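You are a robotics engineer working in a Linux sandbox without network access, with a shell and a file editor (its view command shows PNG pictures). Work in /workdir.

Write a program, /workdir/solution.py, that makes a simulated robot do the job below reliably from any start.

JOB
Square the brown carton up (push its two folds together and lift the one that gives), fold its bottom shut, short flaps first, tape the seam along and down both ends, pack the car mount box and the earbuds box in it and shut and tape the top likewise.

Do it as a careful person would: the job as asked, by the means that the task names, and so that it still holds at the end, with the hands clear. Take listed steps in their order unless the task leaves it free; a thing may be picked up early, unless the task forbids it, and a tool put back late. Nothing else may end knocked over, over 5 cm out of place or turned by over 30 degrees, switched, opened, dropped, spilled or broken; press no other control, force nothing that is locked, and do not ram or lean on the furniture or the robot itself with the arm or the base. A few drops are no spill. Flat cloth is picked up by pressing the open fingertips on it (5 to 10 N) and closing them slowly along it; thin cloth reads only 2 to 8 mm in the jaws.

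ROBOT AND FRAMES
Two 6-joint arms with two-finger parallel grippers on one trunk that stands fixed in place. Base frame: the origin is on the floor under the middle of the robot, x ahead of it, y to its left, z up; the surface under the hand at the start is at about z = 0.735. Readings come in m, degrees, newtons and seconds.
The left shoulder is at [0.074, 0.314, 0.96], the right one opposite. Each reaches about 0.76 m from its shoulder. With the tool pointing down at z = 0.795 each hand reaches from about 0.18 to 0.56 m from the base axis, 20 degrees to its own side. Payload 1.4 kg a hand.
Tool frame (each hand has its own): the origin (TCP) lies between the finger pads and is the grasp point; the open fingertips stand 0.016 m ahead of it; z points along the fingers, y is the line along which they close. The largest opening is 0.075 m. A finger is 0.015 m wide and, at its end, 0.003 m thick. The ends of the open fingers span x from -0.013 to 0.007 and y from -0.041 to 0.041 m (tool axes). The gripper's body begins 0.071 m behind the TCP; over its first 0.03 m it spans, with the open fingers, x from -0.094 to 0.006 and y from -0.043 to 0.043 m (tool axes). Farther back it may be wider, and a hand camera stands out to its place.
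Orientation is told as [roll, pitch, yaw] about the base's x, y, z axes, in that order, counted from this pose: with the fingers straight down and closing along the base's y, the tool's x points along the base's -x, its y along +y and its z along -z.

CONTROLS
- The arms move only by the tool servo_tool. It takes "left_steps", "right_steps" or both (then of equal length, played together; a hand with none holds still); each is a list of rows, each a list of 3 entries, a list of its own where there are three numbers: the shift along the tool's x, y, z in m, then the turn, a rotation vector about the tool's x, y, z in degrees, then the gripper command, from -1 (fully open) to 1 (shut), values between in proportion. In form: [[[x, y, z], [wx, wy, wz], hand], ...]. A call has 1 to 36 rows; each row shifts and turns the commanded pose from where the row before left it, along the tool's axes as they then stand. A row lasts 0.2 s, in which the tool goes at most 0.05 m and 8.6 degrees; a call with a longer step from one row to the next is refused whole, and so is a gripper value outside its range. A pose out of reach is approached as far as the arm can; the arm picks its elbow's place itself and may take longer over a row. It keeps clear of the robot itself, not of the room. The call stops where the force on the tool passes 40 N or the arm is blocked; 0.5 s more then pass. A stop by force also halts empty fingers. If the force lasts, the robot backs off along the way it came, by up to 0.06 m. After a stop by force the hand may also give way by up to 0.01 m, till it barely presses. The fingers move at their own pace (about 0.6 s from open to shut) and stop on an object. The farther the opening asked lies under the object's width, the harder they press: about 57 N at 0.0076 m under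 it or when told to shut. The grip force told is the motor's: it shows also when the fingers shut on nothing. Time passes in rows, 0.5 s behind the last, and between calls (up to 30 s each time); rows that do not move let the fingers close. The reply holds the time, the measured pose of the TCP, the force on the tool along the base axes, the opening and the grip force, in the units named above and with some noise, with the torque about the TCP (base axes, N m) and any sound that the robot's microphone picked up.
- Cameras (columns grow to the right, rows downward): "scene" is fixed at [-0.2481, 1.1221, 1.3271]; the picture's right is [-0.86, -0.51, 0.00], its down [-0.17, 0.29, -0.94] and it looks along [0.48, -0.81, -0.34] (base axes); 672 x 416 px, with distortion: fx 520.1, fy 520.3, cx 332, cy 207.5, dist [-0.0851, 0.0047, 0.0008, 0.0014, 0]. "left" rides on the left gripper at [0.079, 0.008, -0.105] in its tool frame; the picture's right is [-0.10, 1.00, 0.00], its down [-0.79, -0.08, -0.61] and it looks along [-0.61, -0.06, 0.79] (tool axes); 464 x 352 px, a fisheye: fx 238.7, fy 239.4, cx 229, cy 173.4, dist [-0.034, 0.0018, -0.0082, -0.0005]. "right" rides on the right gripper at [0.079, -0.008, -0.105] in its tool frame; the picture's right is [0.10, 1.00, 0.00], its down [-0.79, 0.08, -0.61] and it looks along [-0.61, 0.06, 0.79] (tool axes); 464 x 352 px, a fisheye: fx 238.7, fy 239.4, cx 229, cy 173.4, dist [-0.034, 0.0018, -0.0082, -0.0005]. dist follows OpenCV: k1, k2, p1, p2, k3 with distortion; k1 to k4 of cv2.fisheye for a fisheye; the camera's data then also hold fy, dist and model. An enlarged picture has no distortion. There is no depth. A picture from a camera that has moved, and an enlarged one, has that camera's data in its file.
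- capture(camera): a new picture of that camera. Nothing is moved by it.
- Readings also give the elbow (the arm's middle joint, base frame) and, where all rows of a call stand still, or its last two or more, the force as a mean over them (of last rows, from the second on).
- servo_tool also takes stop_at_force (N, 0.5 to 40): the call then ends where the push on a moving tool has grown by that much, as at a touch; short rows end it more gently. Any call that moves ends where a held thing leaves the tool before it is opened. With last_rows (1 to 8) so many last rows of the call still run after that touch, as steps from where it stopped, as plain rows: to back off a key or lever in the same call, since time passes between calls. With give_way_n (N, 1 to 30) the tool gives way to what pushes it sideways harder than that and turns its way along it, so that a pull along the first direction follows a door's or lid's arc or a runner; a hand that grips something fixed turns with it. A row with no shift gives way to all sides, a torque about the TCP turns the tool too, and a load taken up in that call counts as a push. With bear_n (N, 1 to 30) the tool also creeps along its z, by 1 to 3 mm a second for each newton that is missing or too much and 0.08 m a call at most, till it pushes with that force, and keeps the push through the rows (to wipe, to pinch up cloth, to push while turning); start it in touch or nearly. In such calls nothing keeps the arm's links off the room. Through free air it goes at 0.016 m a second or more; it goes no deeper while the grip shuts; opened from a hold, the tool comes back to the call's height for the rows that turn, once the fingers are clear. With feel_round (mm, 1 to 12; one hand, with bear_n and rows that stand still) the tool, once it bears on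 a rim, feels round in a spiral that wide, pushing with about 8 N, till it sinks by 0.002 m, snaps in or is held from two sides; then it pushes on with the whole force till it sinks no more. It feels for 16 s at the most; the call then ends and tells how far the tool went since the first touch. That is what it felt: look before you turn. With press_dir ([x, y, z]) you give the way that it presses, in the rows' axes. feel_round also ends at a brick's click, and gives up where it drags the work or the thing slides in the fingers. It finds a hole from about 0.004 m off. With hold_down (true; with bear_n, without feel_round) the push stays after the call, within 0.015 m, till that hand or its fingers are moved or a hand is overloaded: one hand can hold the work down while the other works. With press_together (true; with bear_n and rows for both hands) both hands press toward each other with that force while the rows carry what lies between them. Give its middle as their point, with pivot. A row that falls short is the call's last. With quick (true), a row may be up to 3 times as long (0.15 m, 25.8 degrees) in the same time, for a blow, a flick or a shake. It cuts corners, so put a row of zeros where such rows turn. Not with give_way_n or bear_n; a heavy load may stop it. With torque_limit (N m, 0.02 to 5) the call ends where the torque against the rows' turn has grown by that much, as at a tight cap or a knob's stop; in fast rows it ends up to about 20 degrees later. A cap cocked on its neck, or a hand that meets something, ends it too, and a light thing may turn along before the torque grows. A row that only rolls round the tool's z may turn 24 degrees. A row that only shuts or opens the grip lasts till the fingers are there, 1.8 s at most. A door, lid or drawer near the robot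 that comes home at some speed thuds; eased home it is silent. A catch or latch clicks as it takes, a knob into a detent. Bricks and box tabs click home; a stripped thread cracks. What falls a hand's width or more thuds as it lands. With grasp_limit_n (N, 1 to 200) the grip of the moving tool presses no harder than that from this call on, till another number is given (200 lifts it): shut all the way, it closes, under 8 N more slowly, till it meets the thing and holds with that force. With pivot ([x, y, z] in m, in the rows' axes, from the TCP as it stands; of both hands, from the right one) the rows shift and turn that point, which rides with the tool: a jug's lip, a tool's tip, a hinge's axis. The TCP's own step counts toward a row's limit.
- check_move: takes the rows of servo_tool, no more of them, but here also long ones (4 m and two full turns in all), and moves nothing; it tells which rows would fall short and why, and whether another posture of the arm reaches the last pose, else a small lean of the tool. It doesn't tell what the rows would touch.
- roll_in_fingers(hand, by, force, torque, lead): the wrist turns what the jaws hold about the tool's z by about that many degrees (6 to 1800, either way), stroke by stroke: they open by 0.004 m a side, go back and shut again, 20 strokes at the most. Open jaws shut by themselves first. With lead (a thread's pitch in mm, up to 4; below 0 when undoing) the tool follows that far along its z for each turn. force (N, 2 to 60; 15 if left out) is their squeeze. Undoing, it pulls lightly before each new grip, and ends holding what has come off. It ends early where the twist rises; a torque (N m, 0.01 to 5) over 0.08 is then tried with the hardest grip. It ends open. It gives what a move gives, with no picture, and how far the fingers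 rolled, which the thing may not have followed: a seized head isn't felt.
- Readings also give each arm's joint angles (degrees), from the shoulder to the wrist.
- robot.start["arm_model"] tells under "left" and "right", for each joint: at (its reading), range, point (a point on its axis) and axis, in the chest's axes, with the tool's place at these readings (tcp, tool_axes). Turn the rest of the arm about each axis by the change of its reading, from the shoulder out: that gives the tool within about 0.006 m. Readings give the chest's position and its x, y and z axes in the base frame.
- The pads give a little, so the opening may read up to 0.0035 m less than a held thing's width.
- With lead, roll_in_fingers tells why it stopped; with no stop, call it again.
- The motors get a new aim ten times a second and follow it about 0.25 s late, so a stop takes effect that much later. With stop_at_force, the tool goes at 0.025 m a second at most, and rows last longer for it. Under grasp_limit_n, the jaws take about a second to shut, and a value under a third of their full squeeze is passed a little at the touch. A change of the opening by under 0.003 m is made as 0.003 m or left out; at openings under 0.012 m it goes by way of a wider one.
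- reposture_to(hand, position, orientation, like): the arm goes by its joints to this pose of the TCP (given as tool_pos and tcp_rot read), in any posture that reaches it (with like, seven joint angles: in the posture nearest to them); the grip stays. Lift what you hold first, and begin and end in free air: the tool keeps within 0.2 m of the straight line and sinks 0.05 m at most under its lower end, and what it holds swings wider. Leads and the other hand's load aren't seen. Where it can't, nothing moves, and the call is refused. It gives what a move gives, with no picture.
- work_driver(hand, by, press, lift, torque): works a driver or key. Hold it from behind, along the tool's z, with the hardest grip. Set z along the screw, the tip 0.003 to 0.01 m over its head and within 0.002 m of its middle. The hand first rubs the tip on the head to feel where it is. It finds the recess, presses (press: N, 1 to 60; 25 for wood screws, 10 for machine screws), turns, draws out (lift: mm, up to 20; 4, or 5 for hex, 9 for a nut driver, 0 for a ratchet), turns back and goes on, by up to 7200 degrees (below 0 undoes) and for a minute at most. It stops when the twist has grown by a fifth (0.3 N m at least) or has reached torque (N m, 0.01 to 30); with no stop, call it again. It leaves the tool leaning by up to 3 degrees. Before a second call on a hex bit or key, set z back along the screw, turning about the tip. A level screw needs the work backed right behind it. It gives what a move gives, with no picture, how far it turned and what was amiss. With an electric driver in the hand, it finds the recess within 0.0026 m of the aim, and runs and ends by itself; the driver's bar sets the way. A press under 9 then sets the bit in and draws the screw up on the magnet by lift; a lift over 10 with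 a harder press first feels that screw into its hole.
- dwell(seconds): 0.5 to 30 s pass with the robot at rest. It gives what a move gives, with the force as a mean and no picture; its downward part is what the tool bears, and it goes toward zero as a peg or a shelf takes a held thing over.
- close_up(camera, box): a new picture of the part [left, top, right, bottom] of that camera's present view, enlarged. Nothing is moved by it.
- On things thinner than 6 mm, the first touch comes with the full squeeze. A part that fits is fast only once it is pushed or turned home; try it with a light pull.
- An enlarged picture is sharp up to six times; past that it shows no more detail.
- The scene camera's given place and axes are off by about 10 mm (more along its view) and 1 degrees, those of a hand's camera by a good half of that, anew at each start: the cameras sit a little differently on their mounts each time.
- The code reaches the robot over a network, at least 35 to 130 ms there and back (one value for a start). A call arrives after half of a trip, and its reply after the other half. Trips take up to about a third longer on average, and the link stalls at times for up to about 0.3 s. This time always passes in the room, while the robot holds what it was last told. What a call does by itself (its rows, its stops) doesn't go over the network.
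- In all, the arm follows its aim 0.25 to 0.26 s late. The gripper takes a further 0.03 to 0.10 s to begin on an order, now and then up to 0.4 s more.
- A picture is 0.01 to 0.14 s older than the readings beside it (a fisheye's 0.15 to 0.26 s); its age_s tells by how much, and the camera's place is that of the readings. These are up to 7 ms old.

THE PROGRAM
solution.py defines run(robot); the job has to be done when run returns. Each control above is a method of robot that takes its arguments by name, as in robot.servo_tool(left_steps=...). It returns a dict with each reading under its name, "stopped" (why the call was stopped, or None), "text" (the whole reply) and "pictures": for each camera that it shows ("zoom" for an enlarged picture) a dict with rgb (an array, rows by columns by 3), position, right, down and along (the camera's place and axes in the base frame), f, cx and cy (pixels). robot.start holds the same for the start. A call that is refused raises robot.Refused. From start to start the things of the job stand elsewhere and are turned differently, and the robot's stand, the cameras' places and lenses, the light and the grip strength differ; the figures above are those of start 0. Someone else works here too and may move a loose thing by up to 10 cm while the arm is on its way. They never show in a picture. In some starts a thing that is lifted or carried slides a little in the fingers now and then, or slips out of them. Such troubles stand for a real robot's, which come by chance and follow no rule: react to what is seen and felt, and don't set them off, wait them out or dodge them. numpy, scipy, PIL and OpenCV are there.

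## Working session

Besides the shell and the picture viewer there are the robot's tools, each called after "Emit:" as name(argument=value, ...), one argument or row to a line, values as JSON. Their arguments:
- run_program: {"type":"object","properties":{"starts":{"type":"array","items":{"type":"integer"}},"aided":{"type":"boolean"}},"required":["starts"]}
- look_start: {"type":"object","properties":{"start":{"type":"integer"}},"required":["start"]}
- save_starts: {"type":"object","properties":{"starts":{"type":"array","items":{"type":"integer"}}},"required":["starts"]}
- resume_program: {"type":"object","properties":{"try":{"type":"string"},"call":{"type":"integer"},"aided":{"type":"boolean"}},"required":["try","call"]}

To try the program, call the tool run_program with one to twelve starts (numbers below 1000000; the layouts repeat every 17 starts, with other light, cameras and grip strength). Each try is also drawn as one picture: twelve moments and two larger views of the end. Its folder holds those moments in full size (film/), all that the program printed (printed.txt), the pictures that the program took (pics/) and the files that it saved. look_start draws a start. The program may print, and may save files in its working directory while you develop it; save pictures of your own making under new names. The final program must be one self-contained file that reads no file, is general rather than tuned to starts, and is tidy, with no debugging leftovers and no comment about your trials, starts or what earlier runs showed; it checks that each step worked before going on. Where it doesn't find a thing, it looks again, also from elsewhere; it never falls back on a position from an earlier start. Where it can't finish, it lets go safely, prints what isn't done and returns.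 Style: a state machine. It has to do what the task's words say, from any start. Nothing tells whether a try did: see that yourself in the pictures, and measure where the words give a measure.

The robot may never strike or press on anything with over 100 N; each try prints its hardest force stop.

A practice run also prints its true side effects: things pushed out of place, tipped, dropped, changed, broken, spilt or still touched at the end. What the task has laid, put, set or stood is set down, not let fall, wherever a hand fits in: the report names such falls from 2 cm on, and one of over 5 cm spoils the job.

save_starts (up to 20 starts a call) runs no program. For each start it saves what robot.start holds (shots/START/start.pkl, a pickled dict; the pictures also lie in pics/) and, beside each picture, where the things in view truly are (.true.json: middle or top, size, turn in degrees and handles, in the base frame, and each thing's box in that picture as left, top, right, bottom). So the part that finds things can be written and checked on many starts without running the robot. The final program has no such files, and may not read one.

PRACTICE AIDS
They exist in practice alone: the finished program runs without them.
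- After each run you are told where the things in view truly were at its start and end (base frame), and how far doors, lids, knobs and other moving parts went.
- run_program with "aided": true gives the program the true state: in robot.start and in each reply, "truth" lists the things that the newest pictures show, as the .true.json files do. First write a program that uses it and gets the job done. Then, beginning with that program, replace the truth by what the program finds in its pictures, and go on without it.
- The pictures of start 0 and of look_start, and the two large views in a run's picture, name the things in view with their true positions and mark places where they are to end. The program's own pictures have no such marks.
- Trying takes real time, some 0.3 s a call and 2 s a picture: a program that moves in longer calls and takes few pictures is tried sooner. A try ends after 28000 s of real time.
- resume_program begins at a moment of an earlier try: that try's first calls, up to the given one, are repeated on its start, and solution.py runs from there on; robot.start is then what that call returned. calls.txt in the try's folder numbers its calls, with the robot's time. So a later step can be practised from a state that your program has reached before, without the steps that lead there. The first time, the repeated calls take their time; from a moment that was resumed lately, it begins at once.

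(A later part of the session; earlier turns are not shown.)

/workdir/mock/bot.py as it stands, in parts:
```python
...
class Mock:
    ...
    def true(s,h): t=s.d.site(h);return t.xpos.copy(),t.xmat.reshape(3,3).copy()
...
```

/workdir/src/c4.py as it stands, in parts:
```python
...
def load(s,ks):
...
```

View /workdir/start0/pics/000_scene.png

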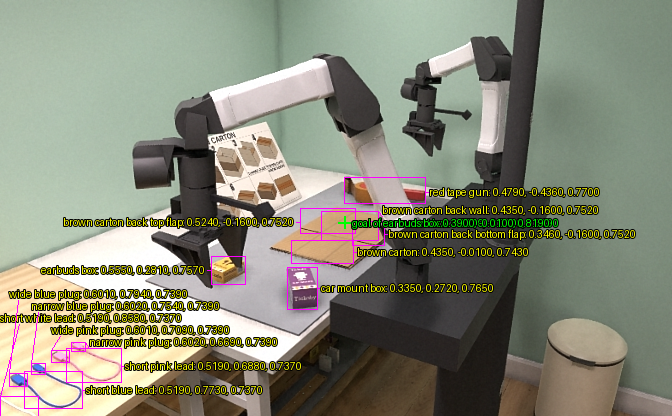

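```bash
cd /workdir; cat > src/lay.py <<'E'
import json,numpy as np
for n in range(17):
    T={}
    for c in ('scene','left','right'):
        for t in json.load(open(f'/workdir/shots/{n}/pics/000_{c}.true.json'))['things']: T[t['name']]=t
    f=lambda k:(*np.round(T[k]['centre'][:2],3).tolist(),T[k].get('yaw')) if k in T else None
    c=None
    if 'brown carton back wall' in T:
        a,k=np.array(T['brown carton']['centre']),np.array(T['brown carton back wall']['centre']); c=(*((a+k)/2)[:2].round(3).tolist(),round(np.degrees(np.arctan2(*(k-a)[1::-1]))))
    g=T.get('red tape gun')
    print(n,'board',f('packing board'),'flat',c,'purple',f('car mount box'),'yellow',f('earbuds box'),'gun',g and (g['handles'][0][:2],g['yaw']))
E
python3 src/lay.py; for r in 009 010 023 028 044; do echo "== $r"; cut -c1-260 runs/${r}_start0/printed.txt | head -70; done
```

```text
0 board None flat (0.435, -0.085, -90) purple (0.335, 0.272, -138.0) yellow (0.555, 0.281, 176.0) gun ([0.39, -0.47], 10.0)
1 board (0.543, -0.145, -90.0) flat (0.507, -0.127, -80) purple (0.368, 0.131, 159.0) yellow (0.564, 0.208, -107.0) gun None
2 board (0.489, -0.08, -91.0) flat (0.439, -0.08, -91) purple (0.344, 0.224, 51.0) yellow (0.566, 0.289, 146.0) gun None
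3 board (0.378, -0.223, -90.0) flat (0.328, -0.223, -90) purple (0.257, 0.044, -131.0) yellow (0.46, 0.151, 121.0) gun None
4 board (0.393, -0.18, -89.0) flat (0.321, -0.242, -101) purple (0.334, 0.076, -123.0) yellow (0.406, 0.219, 39.0) gun ([0.303, -0.565], 11.0)
5 board (0.536, -0.216, -91.0) flat (0.528, -0.252, -60) purple (0.366, 0.139, -159.0) yellow (0.404, 0.02, 107.0) gun ([0.435, -0.598], 9.0)
6 board (0.485, -0.13, -90.0) flat (0.492, -0.126, -91) purple (0.302, 0.129, 174.0) yellow (0.431, 0.185, 5.0) gun None
7 board None flat (0.486, -0.092, -90) purple (0.583, 0.193, 132.0) yellow (0.436, 0.303, 115.0) gun ([0.444, -0.476], 10.0)
8 board (0.531, -0.126, -89.0) flat (0.484, -0.056, -83) purple (0.473, 0.197, -72.0) yellow (0.594, 0.204, 74.0) gun ([0.442, -0.511], 11.0)
9 board (0.432, -0.097, -90.0) flat (0.382, -0.088, -76) purple (0.369, 0.296, 50.0) yellow (0.487, 0.193, -43.0) gun None
10 board (0.381, -0.247, -90.0) flat (0.394, -0.202, -11) purple (0.289, 0.134, -74.0) yellow (0.412, 0.028, -9.0) gun None
11 board (0.435, -0.145, -90.0) flat (0.408, -0.068, -86) purple (0.302, 0.176, -105.0) yellow (0.517, 0.202, -61.0) gun None
12 board (0.387, -0.32, -89.0) flat (0.399, -0.275, -14) purple (0.261, 0.039, 18.0) yellow (0.416, -0.012, -47.0) gun None
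13 board (0.538, -0.236, -89.0) flat (0.488, -0.236, -89) purple (0.374, 0.132, -52.0) yellow (0.58, 0.041, -157.0) gun None
14 board (0.435, -0.246, -91.0) flat (0.374, -0.182, -85) purple (0.334, 0.151, -102.0) yellow (0.473, 0.083, 105.0) gun None
15 board (0.445, -0.228, -90.0) flat (0.43, -0.258, -80) purple (0.355, 0.022, 37.0) yellow (0.466, 0.079, 21.0) gun None
16 board (0.425, -0.178, -90.0) flat None purple (0.293, 0.186, 4.0) yellow (0.478, 0.186, -22.0) gun ([0.331, -0.563], 10.0)
== 009
k1 d=0.373 t=9.1 r p=[0.4406, -0.2699, 0.7875] r=[11.4, -1.3, -0.1] F=[-4.0, -13.4, 0.5] o=0.0 d=[  5.6 -56.9 -15.3] q=[0, 43, 0, 90, 45, 79, 0] 
k2 d=0.372 t=10.3 r p=[0.4413, -0.2682, 0.7926] r=[8.5, -1.4, -0.4] F=[-0.8, -15.2, -1.5] o=0.0 d=[  6.3 -70.2 -18.2] q=[1, 42, 0, 90, 46, 82, 1] 
k3 d=0.370 t=11.5 r p=[0.4416, -0.2659, 0.8] r=[6.0, -1.5, -0.5] F=[-0.7, -17.5, -0.9] o=0.0 d=[  6.6 -82.9 -18.8] q=[2, 42, 0, 90, 47, 84, 3] 
k4 d=0.369 t=12.8 r p=[0.4424, -0.2634, 0.808] r=[3.4, -1.5, -0.5] F=[-0.1, -19.5, 0.8] o=0.0 d=[  7.4 -95.4 -18.8] q=[4, 41, 0, 88, 49, 87, 4] 
k5 d=0.368 t=14.1 r p=[0.4431, -0.2607, 0.8182] r=[1.0, -1.5, -0.6] F=[1.0, -21.7, 1.7] o=0.0 d=[   8.1 -107.7  -16.6] q=[5, 40, 0, 87, 51, 89, 6] 
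k6 d=0.366 t=15.3 r p=[0.4442, -0.2577, 0.8264] r=[-1.3, -1.6, -0.6] F=[-0.3, -24.6, 1.7] o=0.0 d=[   9.2 -119.7  -16.4] q=[6, 40, 0, 86, 53, 91, 7] 
k7 d=0.366 t=16.6 r p=[0.4449, -0.2545, 0.8358] r=[-3.5, -1.7, -0.7] F=[-3.4, -26.6, 4.0] o=0.0 d=[   9.9 -131.5  -15. ] q=[7, 40, 0, 84, 55, 94, 8] 
k8 d=0.330 t=17.8 r p=[0.4447, -0.2032, 0.8792] r=[3.1, -3.7, -0.8] F=[-0.5, -17.6, 19.4] o=0.0 d=[  9.7 -95.2  20.4] q=[12, 36, 0, 80, 60, 88, 13] 
Traceback (most recent call last):
  File "solution.py", line 196, in run
    square(b)
    ~~~~~~^^^
  File "solution.py", line 173, in square
    c,R,a=st(b,'popped')
          ~~^^^^^^^^^^^^
  File "solution.py", line 157, in st
    c, R, a = box_pose(b); T = {t['name'].replace('brown carton ', ''): t for t in b.last['truth']}
              ~~~~~~~~^^^
  File "solution.py", line 141, in box_pose
    p, R = b.r.body('carton'); a = b.r.d.joint('right wall').qpos[0]
           ~~~~~~~~^^^^^^^^^^
TypeError: Robot.__getattr__.<locals>.call() takes 0 positional arguments but 1 was given
== 010
k1 d=0.373 t=9.1 r p=[0.4406, -0.2699, 0.7875] r=[11.4, -1.3, -0.1] F=[-4.0, -13.4, 0.5] o=0.0 d=[  5.6 -56.9 -15.3] q=[0, 43, 0, 90, 45, 79, 0] 
k2 d=0.372 t=10.3 r p=[0.4413, -0.2682, 0.7926] r=[8.5, -1.4, -0.4] F=[-0.8, -15.2, -1.5] o=0.0 d=[  6.3 -70.2 -18.2] q=[1, 42, 0, 90, 46, 82, 1] 
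k3 d=0.370 t=11.5 r p=[0.4416, -0.2659, 0.8] r=[6.0, -1.5, -0.5] F=[-0.7, -17.5, -0.9] o=0.0 d=[  6.6 -82.9 -18.8] q=[2, 42, 0, 90, 47, 84, 3] 
k4 d=0.369 t=12.8 r p=[0.4424, -0.2634, 0.808] r=[3.4, -1.5, -0.5] F=[-0.1, -19.5, 0.8] o=0.0 d=[  7.4 -95.4 -18.8] q=[4, 41, 0, 88, 49, 87, 4] 
k5 d=0.368 t=14.1 r p=[0.4431, -0.2607, 0.8182] r=[1.0, -1.5, -0.6] F=[1.0, -21.7, 1.7] o=0.0 d=[   8.1 -107.7  -16.6] q=[5, 40, 0, 87, 51, 89, 6] 
k6 d=0.366 t=15.3 r p=[0.4442, -0.2577, 0.8264] r=[-1.3, -1.6, -0.6] F=[-0.3, -24.6, 1.7] o=0.0 d=[   9.2 -119.7  -16.4] q=[6, 40, 0, 86, 53, 91, 7] 
k7 d=0.366 t=16.6 r p=[0.4449, -0.2545, 0.8358] r=[-3.5, -1.7, -0.7] F=[-3.4, -26.6, 4.0] o=0.0 d=[   9.9 -131.5  -15. ] q=[7, 40, 0, 84, 55, 94, 8] 
k8 d=0.330 t=17.8 r p=[0.4447, -0.2032, 0.8792] r=[3.1, -3.7, -0.8] F=[-0.5, -17.6, 19.4] o=0.0 d=[  9.7 -95.2  20.4] q=[12, 36, 0, 80, 60, 88, 13] 
popped t=18 c [ 0.438 -0.05   0.808] x [ 0.02 -1.   -0.01] top [ 1.    0.02 -0.  ] wall 58 
push t=20 c [ 0.43  -0.013  0.83 ] x [-0.03 -1.    0.09] top [ 1.   -0.03  0.01] wall 83 
rel t=21 c [ 0.433 -0.039  0.821] x [-0.01 -1.    0.07] top [ 1.   -0.01 -0.  ] wall 63 
push t=23 c [0.431 0.005 0.826] x [-0.01 -1.    0.05] top [ 1.   -0.01  0.02] wall 92 
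rel t=24 c [ 0.434 -0.023  0.822] x [ 0.01 -1.    0.05] top [1.   0.01 0.01] wall 70 
push t=27 c [0.43  0.026 0.82 ] x [-0.02 -1.    0.01] top [ 1.   -0.02  0.02] wall 108 
rel t=28 c [ 0.433 -0.001  0.82 ] x [ 0.   -1.   -0.01] top [1. 0. 0.] wall 87 
 t=30 c [ 0.426 -0.025  0.799] x [ 0.03 -1.   -0.  ] top [1.   0.03 0.  ] wall 46 
clamp t=36.2 l p=[0.4502, 0.1134, 0.8145] r=[-68.5, 17.5, 58.4] F=[0.0, 18.5, 5.6] o=0.0745 d=[34.  39.1  9.9] q=[11, 47, 0, 144, -78, 64, 98] 
clamp t=36.2 r p=[0.4325, -0.153, 0.8122] r=[67.3, 20.4, -54.0] F=[-4.3, -17.3, 6.8] o=0.0745 d=[ 16.3 -28.6   7.6] q=[1, 46, 0, 145, -73, 50, 93] 
clamp t=36 c [ 0.452 -0.026  0.793] x [-0.05 -1.   -0.  ] top [ 1.   -0.05  0.  ] wall 40 rb=3
turned t=42 c [0.411 0.018 0.867] x [ 0.07 -1.   -0.  ] top [ 0.39  0.03 -0.92] wall 23 kb=-1 ft=7 lt=-5 rb=2
set t=45 c [ 0.407 -0.01   0.875] x [-0.05 -0.98 -0.17] top [ 0.42  0.14 -0.9 ] wall 26 kb=-1 ft=2 lt=-1 rb=1
 t=53.3 l p=[0.4057, 0.078, 0.9705] r=[-1.9, -50.8, -91.6] F=[-0.9, 1.2, -0.9] o=0.0 d=[-5.5  0.2 -2.9] q=[19, 18, 0, 93, 52, 41, -66] 
 t=53.3 r p=[0.3411, -0.0799, 1.0299] r=[53.2, -53.5, 40.5] F=[4.7, -5.5, 15.3] o=0.0299 d=[-61.9  18.7  56.5] q=[14, 11, 0, 98, 58, 21, -46] 
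push45 t=53 c [0.231 0.03  0.985] x [ 0.65 -0.7   0.28] top [0.34 0.6  0.72] wall 2 kb=-10 fb=15 ft=1 lb=-14 lt=-1
STOPPED stopped in row 4 (right hand): the arm was blocked; the commanded pose is now the measured one
rel t=56 c [0.241 0.031 0.994] x [ 0.32 -0.9   0.3 ] top [0.6  0.44 0.67] wall 2 kb=-1 fb=6 ft=1 lb=-5 lt=-1
 t=59.7 l p=[0.4412, 0.0809, 0.9701] r=[9.7, -36.0, -95.2] F=[-0.1, 12.2, 9.7] o=0.0 d=[31.  24.7 31.8] q=[24, 20, 0, 86, 50, 60, -62] 
 t=59.7 r p=[0.4428, -0.0924, 0.9685] r=[-20.3, -35.8, 105.5] F=[-10.7, -17.1, 7.8] o=0.0075 d=[ 38.8 -15.5  30.2] q=[22, 14, 0, 97, 41, 60, -69] 
push90 t=60 c [0.45  0.071 0.913] x [-0.04 -0.93  0.37] top [-0.38  0.36  0.85] wall 2 fb=-6 ft=4 lb=3 lt=-4
rel t=62 c [0.432 0.002 0.93 ] x [ 0.01 -0.97  0.26] top [-0.32  0.24  0.92] wall 2 fb=-1 ft=2 lb=1 lt=-2
 t=64.8 l p=[0.4369, 0.1112, 0.9621] r=[8.0, -22.1, -89.8] F=[-1.4, 20.3, 21.9] o=0.0 d=[26.4 47.6 58.3] q=[25, 22, 0, 83, 58, 74, -60] 
 t=64.8 r p=[0.4465, -0.0857, 0.9763] r=[-19.0, -34.9, 105.3] F=[-14.2, -29.3, 16.8] o=0.0082 d=[42.9 -1.3 72.5] q=[23, 16, 0, 92, 45, 60, -69] 
push130 t=65 c [0.443 0.077 0.922] x [ 0.02 -0.92  0.4 ] top [-0.37  0.36  0.85] wall 2 fb=5 ft=4 lb=-4 lt=-4
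rel t=67 c [0.433 0.002 0.93 ] x [ 0.   -0.97  0.26] top [-0.32  0.24  0.91] wall 2 fb=-1 ft=2 lt=-2
later t=67 c [0.433 0.002 0.93 ] x [ 0.   -0.97  0.26] top [-0.32  0.24  0.91] wall 2 fb=-1 ft=2 lt=-2
== 023
s0 t=47 c [0.42  0.01  0.819] x [-0.01 -1.    0.  ] top [ 1.   -0.01  0.  ] wall 84 
 t=55.5 r p=[0.4194, 0.0893, 0.8673] r=[17.1, -12.8, -0.1] F=[-3.9, -4.7, 3.1] o=0.0 d=[ 2.  -2.5 19. ] q=[43, 50, 0, 60, 49, 86, 42] 
bent t=56 c [0.42  0.073 0.8  ] x [-0.01 -1.    0.05] top [ 1.   -0.01  0.  ] wall 135 
rel t=82 c [0.419 0.023 0.82 ] x [-0.01 -1.   -0.  ] top [ 1.   -0.01  0.  ] wall 92 
later t=82 c [0.419 0.023 0.82 ] x [-0.01 -1.   -0.  ] top [ 1.   -0.01  0.  ] wall 92 
shut t=96 c [0.423 0.023 0.825] x [-0.02 -1.   -0.01] top [ 1.   -0.02 -0.08] wall 92 kb=-13
hang t=100 c [0.339 0.01  0.902] x [ 0.09 -0.98 -0.16] top [ 0.59  0.18 -0.78] wall 88 kb=-5
72 t=102 c [0.4   0.008 0.892] x [ 0.05 -0.98 -0.17] top [ 0.19  0.17 -0.97] wall 83 kb=11 ft=8
loose t=104 c [0.394 0.034 0.881] x [-0.01 -1.   -0.  ] top [ 0.22 -0.   -0.98] wall 80 ft=2
90 t=107 c [0.423 0.034 0.867] x [-0.02 -1.   -0.  ] top [-0.  0. -1.] wall 80 kb=2 ft=2
clear t=108 c [0.423 0.034 0.867] x [-0.02 -1.   -0.  ] top [-0.  0. -1.] wall 80 kb=2 ft=2
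 t=114.6 l p=[0.4203, 0.1366, 0.9793] r=[-26.0, -22.4, 10.7] F=[-3.2, 5.5, 2.0] o=0.0 d=[ 2.2 17.1 13.4] q=[16, 8, 0, 102, 40, 76, 25] 
 t=114.6 r p=[0.4192, -0.0727, 0.9708] r=[26.3, -20.9, -10.9] F=[-3.2, -7.0, 1.9] o=0.0 d=[  3.8 -20.2   5. ] q=[25, 13, 0, 98, 38, 80, 34] 
push45 t=115 c [0.427 0.034 0.867] x [-0.01 -1.   -0.  ] top [-0.  0. -1.] wall 79 kb=-1 kt=2 lb=18 rb=20
rel t=116 c [0.427 0.034 0.867] x [-0. -1. -0.] top [ 0.  0. -1.] wall 79 kb=-1 kt=2 lb=5 rb=7
 t=118.7 l p=[0.4343, 0.1281, 0.9592] r=[-15.0, -26.8, 8.3] F=[-0.8, 8.1, 4.4] o=0.0 d=[13.7 28.  26.7] q=[22, 12, 0, 100, 38, 90, 27] 
 t=118.7 r p=[0.429, -0.0481, 0.9574] r=[18.7, -23.4, -8.1] F=[-5.0, -7.8, 6.2] o=0.0 d=[  8.6 -15.5  24.9] q=[31, 19, 0, 90, 41, 89, 35] 
push90 t=119 c [0.432 0.033 0.867] x [ 0. -1.  0.] top [-0. -0. -1.] wall 80 kb=-9 kt=5 fb=-4 ft=-1 lb=33 rb=50
rel t=120 c [0.426 0.028 0.867] x [ 0. -1. -0.] top [ 0.  0. -1.] wall 84 kb=-1 kt=2 fb=-1 lb=14 rb=24
 t=123.5 l p=[0.4284, 0.0921, 0.9361] r=[-14.7, -25.5, 5.1] F=[-0.3, -1.0, 4.9] o=0.0 d=[ 8.9 -7.2 32.6] q=[27, 16, 0, 99, 36, 90, 28] 
 t=123.5 r p=[0.4274, -0.0383, 0.93] r=[14.9, -23.7, -5.4] F=[-2.3, -1.5, 5.4] o=0.0 d=[ 7.4  5.  26.5] q=[33, 23, 0, 91, 39, 92, 35] 
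push125 t=124 c [0.434 0.026 0.867] x [-0.01 -1.    0.  ] top [-0. -0. -1.] wall 87 kb=-2 kt=7 fb=-2 ft=-2 lb=84 rb=84
rel t=125 c [0.429 0.026 0.867] x [-0.01 -1.    0.  ] top [ 0. -0. -1.] wall 87 kb=-2 kt=2 fb=-2 ft=2 lb=42 rb=42
later t=125 c [0.429 0.026 0.867] x [-0.01 -1.    0.  ] top [ 0. -0. -1.] wall 87 kb=-2 kt=2 fb=-2 ft=2 lb=42 rb=42
== 028
s0 t=165 c [0.44  0.032 0.867] x [-0.04 -1.    0.  ] top [-0.  0. -1.] wall 88 kb=87 kt=9 fb=47 lb=98 rb=97
long69 90 t=166 c [0.447 0.032 0.866] x [-0.04 -1.    0.  ] top [-0.01  0.   -1.  ] wall 87 kb=90 kt=13 fb=52 ft=-4 lb=98 rb=97
long78 90 t=167 c [0.447 0.032 0.866] x [-0.05 -1.    0.  ] top [-0.01  0.   -1.  ] wall 87 kb=90 kt=13 fb=52 ft=-4 lb=98 rb=97
long79 90 t=168 c [0.447 0.032 0.866] x [-0.05 -1.    0.  ] top [-0.01  0.   -1.  ] wall 87 kb=90 kt=13 fb=58 ft=-4 lb=98 rb=97
long84 90 t=169 c [0.447 0.032 0.866] x [-0.05 -1.    0.  ] top [-0.01  0.   -1.  ] wall 87 kb=90 kt=13 fb=79 ft=-4 lb=98 rb=97
long90 90 t=170 c [0.44  0.033 0.867] x [-0.05 -1.   -0.  ] top [-0.  0. -1.] wall 87 kb=90 kt=8 fb=90 ft=1 lb=98 rb=97
 t=169.8 l p=[0.4238, 0.093, 0.9294] r=[-3.0, -43.3, -89.7] F=[-0.9, 0.6, 9.1] o=0.0 d=[ 17.8 -19.7  39.6] q=[19, 24, 0, 91, 52, 48, -67] 
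 t=169.8 r p=[0.4625, -0.0242, 0.9226] r=[-8.3, -43.0, 92.0] F=[-2.6, -0.5, 8.9] o=0.0 d=[41.3 29.7 47.2] q=[27, 28, 0, 88, 34, 57, -52] 
rel t=183 c [0.434 0.033 0.867] x [-0.05 -1.    0.  ] top [ 0. -0. -1.] wall 87 kb=53 kt=2 fb=53 ft=2 lb=98 rb=97
 t=189.2 l p=[0.4349, 0.0966, 0.9316] r=[-2.0, -38.3, -91.1] F=[2.8, 1.1, 15.8] o=0.0377 d=[ 22.9 -23.1  50.4] q=[20, 27, 0, 84, 57, 53, -68] 
held t=189 c [0.435 0.033 0.867] x [-0.05 -1.   -0.  ] top [-0.  0. -1.] wall 88 kb=90 kt=3 fb=88 lb=98 rb=97
gun t=220.9 r p=[0.4389, -0.1406, 1.08] r=[-66.7, -76.3, 67.1] F=[4.0, 2.6, -3.1] o=0.0218 d=[  3.1   6.5 -33.8] q=[38, -13, 0, 133, -23, 128, -8] 
ready t=221 c [0.436 0.032 0.867] x [-0.05 -1.    0.  ] top [ 0.  0. -1.] wall 88 kb=90 kt=3 fb=88 lb=98 rb=97
{'name': 'red tape gun', 'centre': [0.419, -0.169, 1.036], 'size': [0.307, 0.125, 0.058], 'yaw': -96.0, 'tilt': 89, 'foot_top_z': [0.873, 1.199], 'handles': [[0.421, -0.133, 1.124]]}
== 044
over t=371.6 r tip [ 0.385 -0.501  0.887] rpy [  -0.    1. -118.] err [0. 4. 3.] F [-5.2  3.1 -4.2] o 0.0218 q [-39.  28.  88.  65.  89.  79.]
{'name': 'red tape gun', 'centre': [0.395, -0.446, 0.77], 'size': [0.307, 0.125, 0.058], 'yaw': 63.0, 'tilt': 0, 'foot_top_z': [0.741, 0.799], 'handles': [[0.368, -0.537, 0.77]]}
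before t=378 c [ 0.445 -0.19   0.867] x [ 0.14 -0.99  0.  ] top [-0. -0. -1.] wall 88 {'kb': 90, 'kt': 1, 'fb': 90, 'lb': 98}
!! reach left [ 0.445 -0.19   0.96 ] [ 17. -29. -98.] [ 52.  64.  14.  69.  83. -40.] -36.8
!! reach left [ 0.428 -0.168  0.947] [ 17. -29. -98.] [ 52.  64.  14.  69.  83. -40.] -12.0
!! reach left [ 0.437 -0.179  0.934] [ 17. -29. -98.] [ 52.  66.  14.  67.  83. -40.] -17.6
!! reach left [ 0.441 -0.185  0.927] [ 17. -29. -98.] [ 52.  67.  14.  66.  83. -40.] -20.7
ready t=386.1 l tip [ 0.446 -0.122  0.925] rpy [ 18. -19. -94.] err [ 9. 57. 10.] F [-0.3  8.4 24.9] o 0.0 q [ 51.  61.  24.  69.  90. -41.]
ready t=386.1 r tip [ 0.347 -0.294  0.897] rpy [-29. -13.  98.] err [0. 1. 2.] F [-0.2 -0.1  2.5] o 0.0 q [  0. -21. 143.  30.  75. -90.]
turned t=391.0 l tip [ 0.477 -0.132  0.923] rpy [ 24. -21. -95.] err [40. 48.  8.] F [ 1.2  7.9 19.9] o 0.0 q [ 50.  64.  21.  64.  93. -41.]
turned t=391.0 r tip [ 0.512 -0.322  0.884] rpy [-23.  -6.  90.] err [-23. -49. -11.] F [-7.2 -8.2 -1.6] o 0.0 q [  1.  21. 102.  34.  84. -87.]
turned t=391 c [ 0.523 -0.206  0.867] x [ 0.64 -0.76  0.02] top [-0.01 -0.03 -1.  ] wall 88 {'kb': 90, 'kt': 19, 'fb': 90, 'ft': -2, 'lb': 98, 'lt': 3, 'rt': 1}
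before t=394 c [ 0.52  -0.18   0.867] x [ 0.92 -0.39  0.  ] top [ 0.    0.01 -1.  ] wall 88 {'kb': 90, 'kt': 6, 'fb': 90, 'ft': 11, 'lb': 98, 'lt': 1, 'rt': 1}
!! reach left [ 0.52 -0.18  0.96] [ 17. -29. -98.] [ 46.  66.  14.  68.  79. -45.] -69.4
TEXT 394.7 ['right hand out of reach, approached as far as the arm can: row 2 (row 2: the arm would meet the other arm; short by 0.014 m and 0.0 degrees)']
!! reach left [ 0.476 -0.134  0.932] [ 17. -29. -98.] [ 46.  66.  14.  68.  79. -45.] -12.0
!! reach left [ 0.487 -0.146  0.929] [ 17. -29. -98.] [ 46.  67.  14.  67.  79. -45.] -22.5
!! reach left [ 0.509 -0.169  0.923] [ 17. -29. -98.] [ 46.  69.  14.  66.  79. -45.] -44.7
!! reach left [ 0.52 -0.18  0.92] [ 17. -29. -98.] [ 46.  70.  14.  65.  79. -45.] -56.4
TEXT 395.5 ['left hand out of reach, approached as far as the arm can: row 1 (row 1: the arm would meet the other arm; short by 0.005 m and 1.0 degrees)', 'right hand out of reach, approached as far as the arm can: row 1 (row 1: the arm would meet the other ar
ready t=395.5 l tip [ 0.442 -0.137  0.928] rpy [ 16. -24. -96.] err [0. 0. 0.] F [-0.8  3.6  8.3] o 0.0 q [ 50.  60.  25.  67.  85. -42.]
ready t=395.5 r tip [ 0.505 -0.264  0.972] rpy [-29. -13.  98.] err [-0.  0. -0.] F [ 2.4 -0.1  0.8] o 0.0 q [  5.  11.  96.  44.  77. -86.]
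TEXT 396.3 ['right hand out of reach, approached as far as the arm can: row 1 (row 1: the arm would meet the other arm; short by 0.01 m and 1.0 degrees)']
turned t=396.3 l tip [ 0.442 -0.137  0.928] rpy [ 16. -24. -96.] err [0. 0. 0.] F [-1.3  4.2  8. ] o 0.0 q [ 50.  60.  25.  67.  85. -42.]
turned t=396.3 r tip [ 0.505 -0.264  0.972] rpy [-29. -13.  98.] err [-0.  0. -0.] F [ 2.  -0.6  0.5] o 0.0 q [  5.  11.  96.  44.  77. -86.]
turned t=396 c [ 0.52  -0.18   0.867] x [ 0.92 -0.39  0.  ] top [ 0.  0. -1.] wall 88 {'kb': 90, 'kt': 6, 'fb': 90, 'ft': 11, 'lb': 98, 'lt': 1, 'rt': 1}
!! reach left [ 0.442 -0.137  0.928] [ 16. -24. -96.] [ 50.  60.  25.  67.  85. -42.] -1.2
!! reach left [ 0.481 -0.159  0.944] [ 17. -26. -97.] [ 48.  66.  14.  70.  82. -44.] -38.5
!! reach left [ 0.501 -0.169  0.952] [ 17. -28. -98.] [ 47.  66.  14.  69.  81. -44.] -53.6
TEXT 397.2 ['left hand out of reach, approached as far as the arm can: row 1 (row 1: the arm would meet the other arm; short by 0.05 m and 8.0 degrees)']
spun t=398 c [ 0.52  -0.18   0.867] x [ 0.92 -0.39  0.  ] top [ 0.    0.01 -1.  ] wall 88 {'kb': 90, 'kt': 5, 'fb': 90, 'ft': 11, 'lb': 98, 'lt': 1, 'rt': 1}
before t=398 c [ 0.52  -0.18   0.867] x [ 0.92 -0.39  0.  ] top [ 0.    0.01 -1.  ] wall 88 {'kb': 90, 'kt': 5, 'fb': 90, 'ft': 11, 'lb': 98, 'lt': 1, 'rt': 1}
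!! reach left [ 0.369 -0.117  0.987] [ 68. -21. -64.] [ 72.  71.  14.  96. 159.  22.] -33.6
!! reach right [ 0.671 -0.244  0.987] [ -68.  -21. -162.] [-10.  78.  14. 145.  41. 138.] -194.9
STOPPED 401.1 stopped in row 11 (left hand): the arm was blocked (hand on something outside); the commanded pose is now the measured one
TEXT 401.1 ['the left forearm leant on something, up to 4 N']
!! reach left [ 0.414 -0.106  0.935] [ 21. -11. -86.] [ 56.  62.  20.  79. 103. -30.] -6.2
!! reach left [ 0.388 -0.124  0.867] [ 68. -21. -64.] [ 70.  83.  14.  79. 159.  18.] -17.9
!! reach right [ 0.6   -0.237  0.899] [-57. -41. 165.] [ -10.   80.   14.  122.   30. -173.] -57.0
!! reach right [ 0.653 -0.236  0.867] [ -68.  -21. -162.] [ -9.  88.  14. 135.  40. 139.] -158.9
!! reach right [ 0.552 -0.237  0.927] [-32. -51. 123.] [  -8.   48.   56.   79.   32. -117.] 0.7
!! reach right [ 0.586 -0.237  0.907] [-51. -45. 154.] [ -10.   77.   14.  115.   29. -157.] -38.5
STOPPED 405.2 stopped in row 16 (right hand): the arm was blocked (hand on something outside); the commanded pose is now the measured one
TEXT 405.2 ['right hand out of reach, approached as far as the arm can: row 15 (row 15: joint 4, 6 at its end (1 is at the shoulder); short by 0.003 m and 7.0 degrees)']
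!! reach right [ 0.619 -0.251  0.837] [-44. -58. 129.] [ -11.   82.   16.   86.   23. -118.] -9.3
!! reach right [ 0.621 -0.245  0.845] [-58. -51. 153.] [ -11.   85.   14.  108.   22. -153.] -48.0
!! reach right [ 0.492 -0.205  0.861] [ -68.  -21. -162.] [ -9.  88.  14. 135.  40. 139.] -47.2
!! reach right [ 0.526 -0.211  0.863] [ -68.  -21. -162.] [ -9.  88.  14. 135.  40. 139.] -47.2
!! reach right [ 0.56  -0.216  0.864] [ -68.  -21. -162.] [ -9.  88.  14. 135.  40. 139.] -68.7
TEXT 408.9 ['right hand out of reach, approached as far as the arm can: row 11 (row 11: joint 6 at its end (1 is at the shoulder); short by 0.003 m and 6.0 degrees)']
clamp t=408.9 l tip [ 0.384 -0.1    0.822] rpy [ 63.  -6. -66.] err [-21.  17. -43.] F [-1.1  7.8  0.7] o 0.0598 q [ 69.  81.  26.  72. 153.   7.]
clamp t=408.9 r tip [ 0.591 -0.253  0.774] rpy [-29. -60. 117.] err [ 0.  0. -0.] F [-6.6  2.2  1.7] o 0.0598 q [ -11.   81.   32.   79.   26. -118.]
clamp t=409 c [ 0.523 -0.135  0.867] x [ 0.92 -0.4   0.  ] top [ 0. -0. -1.] wall 88 {'kb': 90, 'kt': 6, 'fb': 90, 'ft': 1, 'lb': 97, 'rt': 1}
!! reach right [ 0.591 -0.253  0.774] [-29. -60. 117.] [ -11.   81.   32.   79.   26. -118.] -0.3
!! reach right [ 0.598 -0.252  0.804] [-49. -54. 144.] [ -11.   88.   14.  102.   25. -144.] -26.3
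TEXT 410.4 ["left hand out of reach, approached as far as the arm can: row 2 (row 2: the arm can't take that pose from this posture; short by 0.026 m and 4.0 degrees)"]
at 0 t=410 c [ 0.525 -0.135  0.869] x [ 0.91 -0.41 -0.02] top [-0.02  0.01 -1.  ] wall 88 {'kb': 90, 'kt': 6, 'fb': 90, 'ft': 2, 'lb': 97, 'rt': 1}
  aim [ 0.52  -0.18   0.892]
!! reach left [ 0.394 -0.117  0.844] [ 62. -13. -66.] [ 69.  81.  21.  71. 152.   6.] -5.1
!! reach right [ 0.526 -0.228  0.883] [ -68.  -21. -174.] [-12.  84.  14. 131.  33. 148.] -43.3
!! reach right [ 0.529 -0.251  0.903] [-55. -33. 155.] [ -13.   45.   73.   77.   30. -158.] -39.9
TEXT 411.4 ['right hand out of reach, approached as far as the arm can: row 1 (row 1: joint 6 at its end (1 is at the shoulder); short by 0.007 m and 5.0 degrees)']
at 22 t=411 c [ 0.526 -0.13   0.867] x [ 0.9  -0.44  0.  ] top [-0. -0. -1.] wall 88 {'kb': 90, 'kt': 6, 'fb': 90, 'ft': 2, 'lb': 97, 'rt': 1}
  aim [ 0.493 -0.148  0.91 ]
!! reach right [ 0.57  -0.248  0.763] [-17. -62. 107.] [ -10.   82.   32.   83.   28. -118.] 0.2
at 45 t=415 c [ 0.524 -0.127  0.869] x [ 0.91 -0.42 -0.  ] top [-0.01 -0.03 -1.  ] wall 88 {'kb': 90, 'kt': 6, 'fb': 90, 'ft': 2, 'lb': 97, 'rt': 1}
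  aim [ 0.465 -0.115  0.91 ]
at 68 t=417 c [ 0.536 -0.101  0.88 ] x [ 0.91 -0.42 -0.  ] top [-0.1  -0.21 -0.97] wall 88 {'kb': 90, 'kt': 6, 'fb': 90, 'ft': 2, 'lb': 97, 'rt': 1}
  aim [ 0.438 -0.083  0.88 ]
TEXT 418.4 ["left hand out of reach, approached as far as the arm can: row 4 (row 4: the arm would meet the robot's body; short by 0.005 m and 2.0 degrees)"]
```

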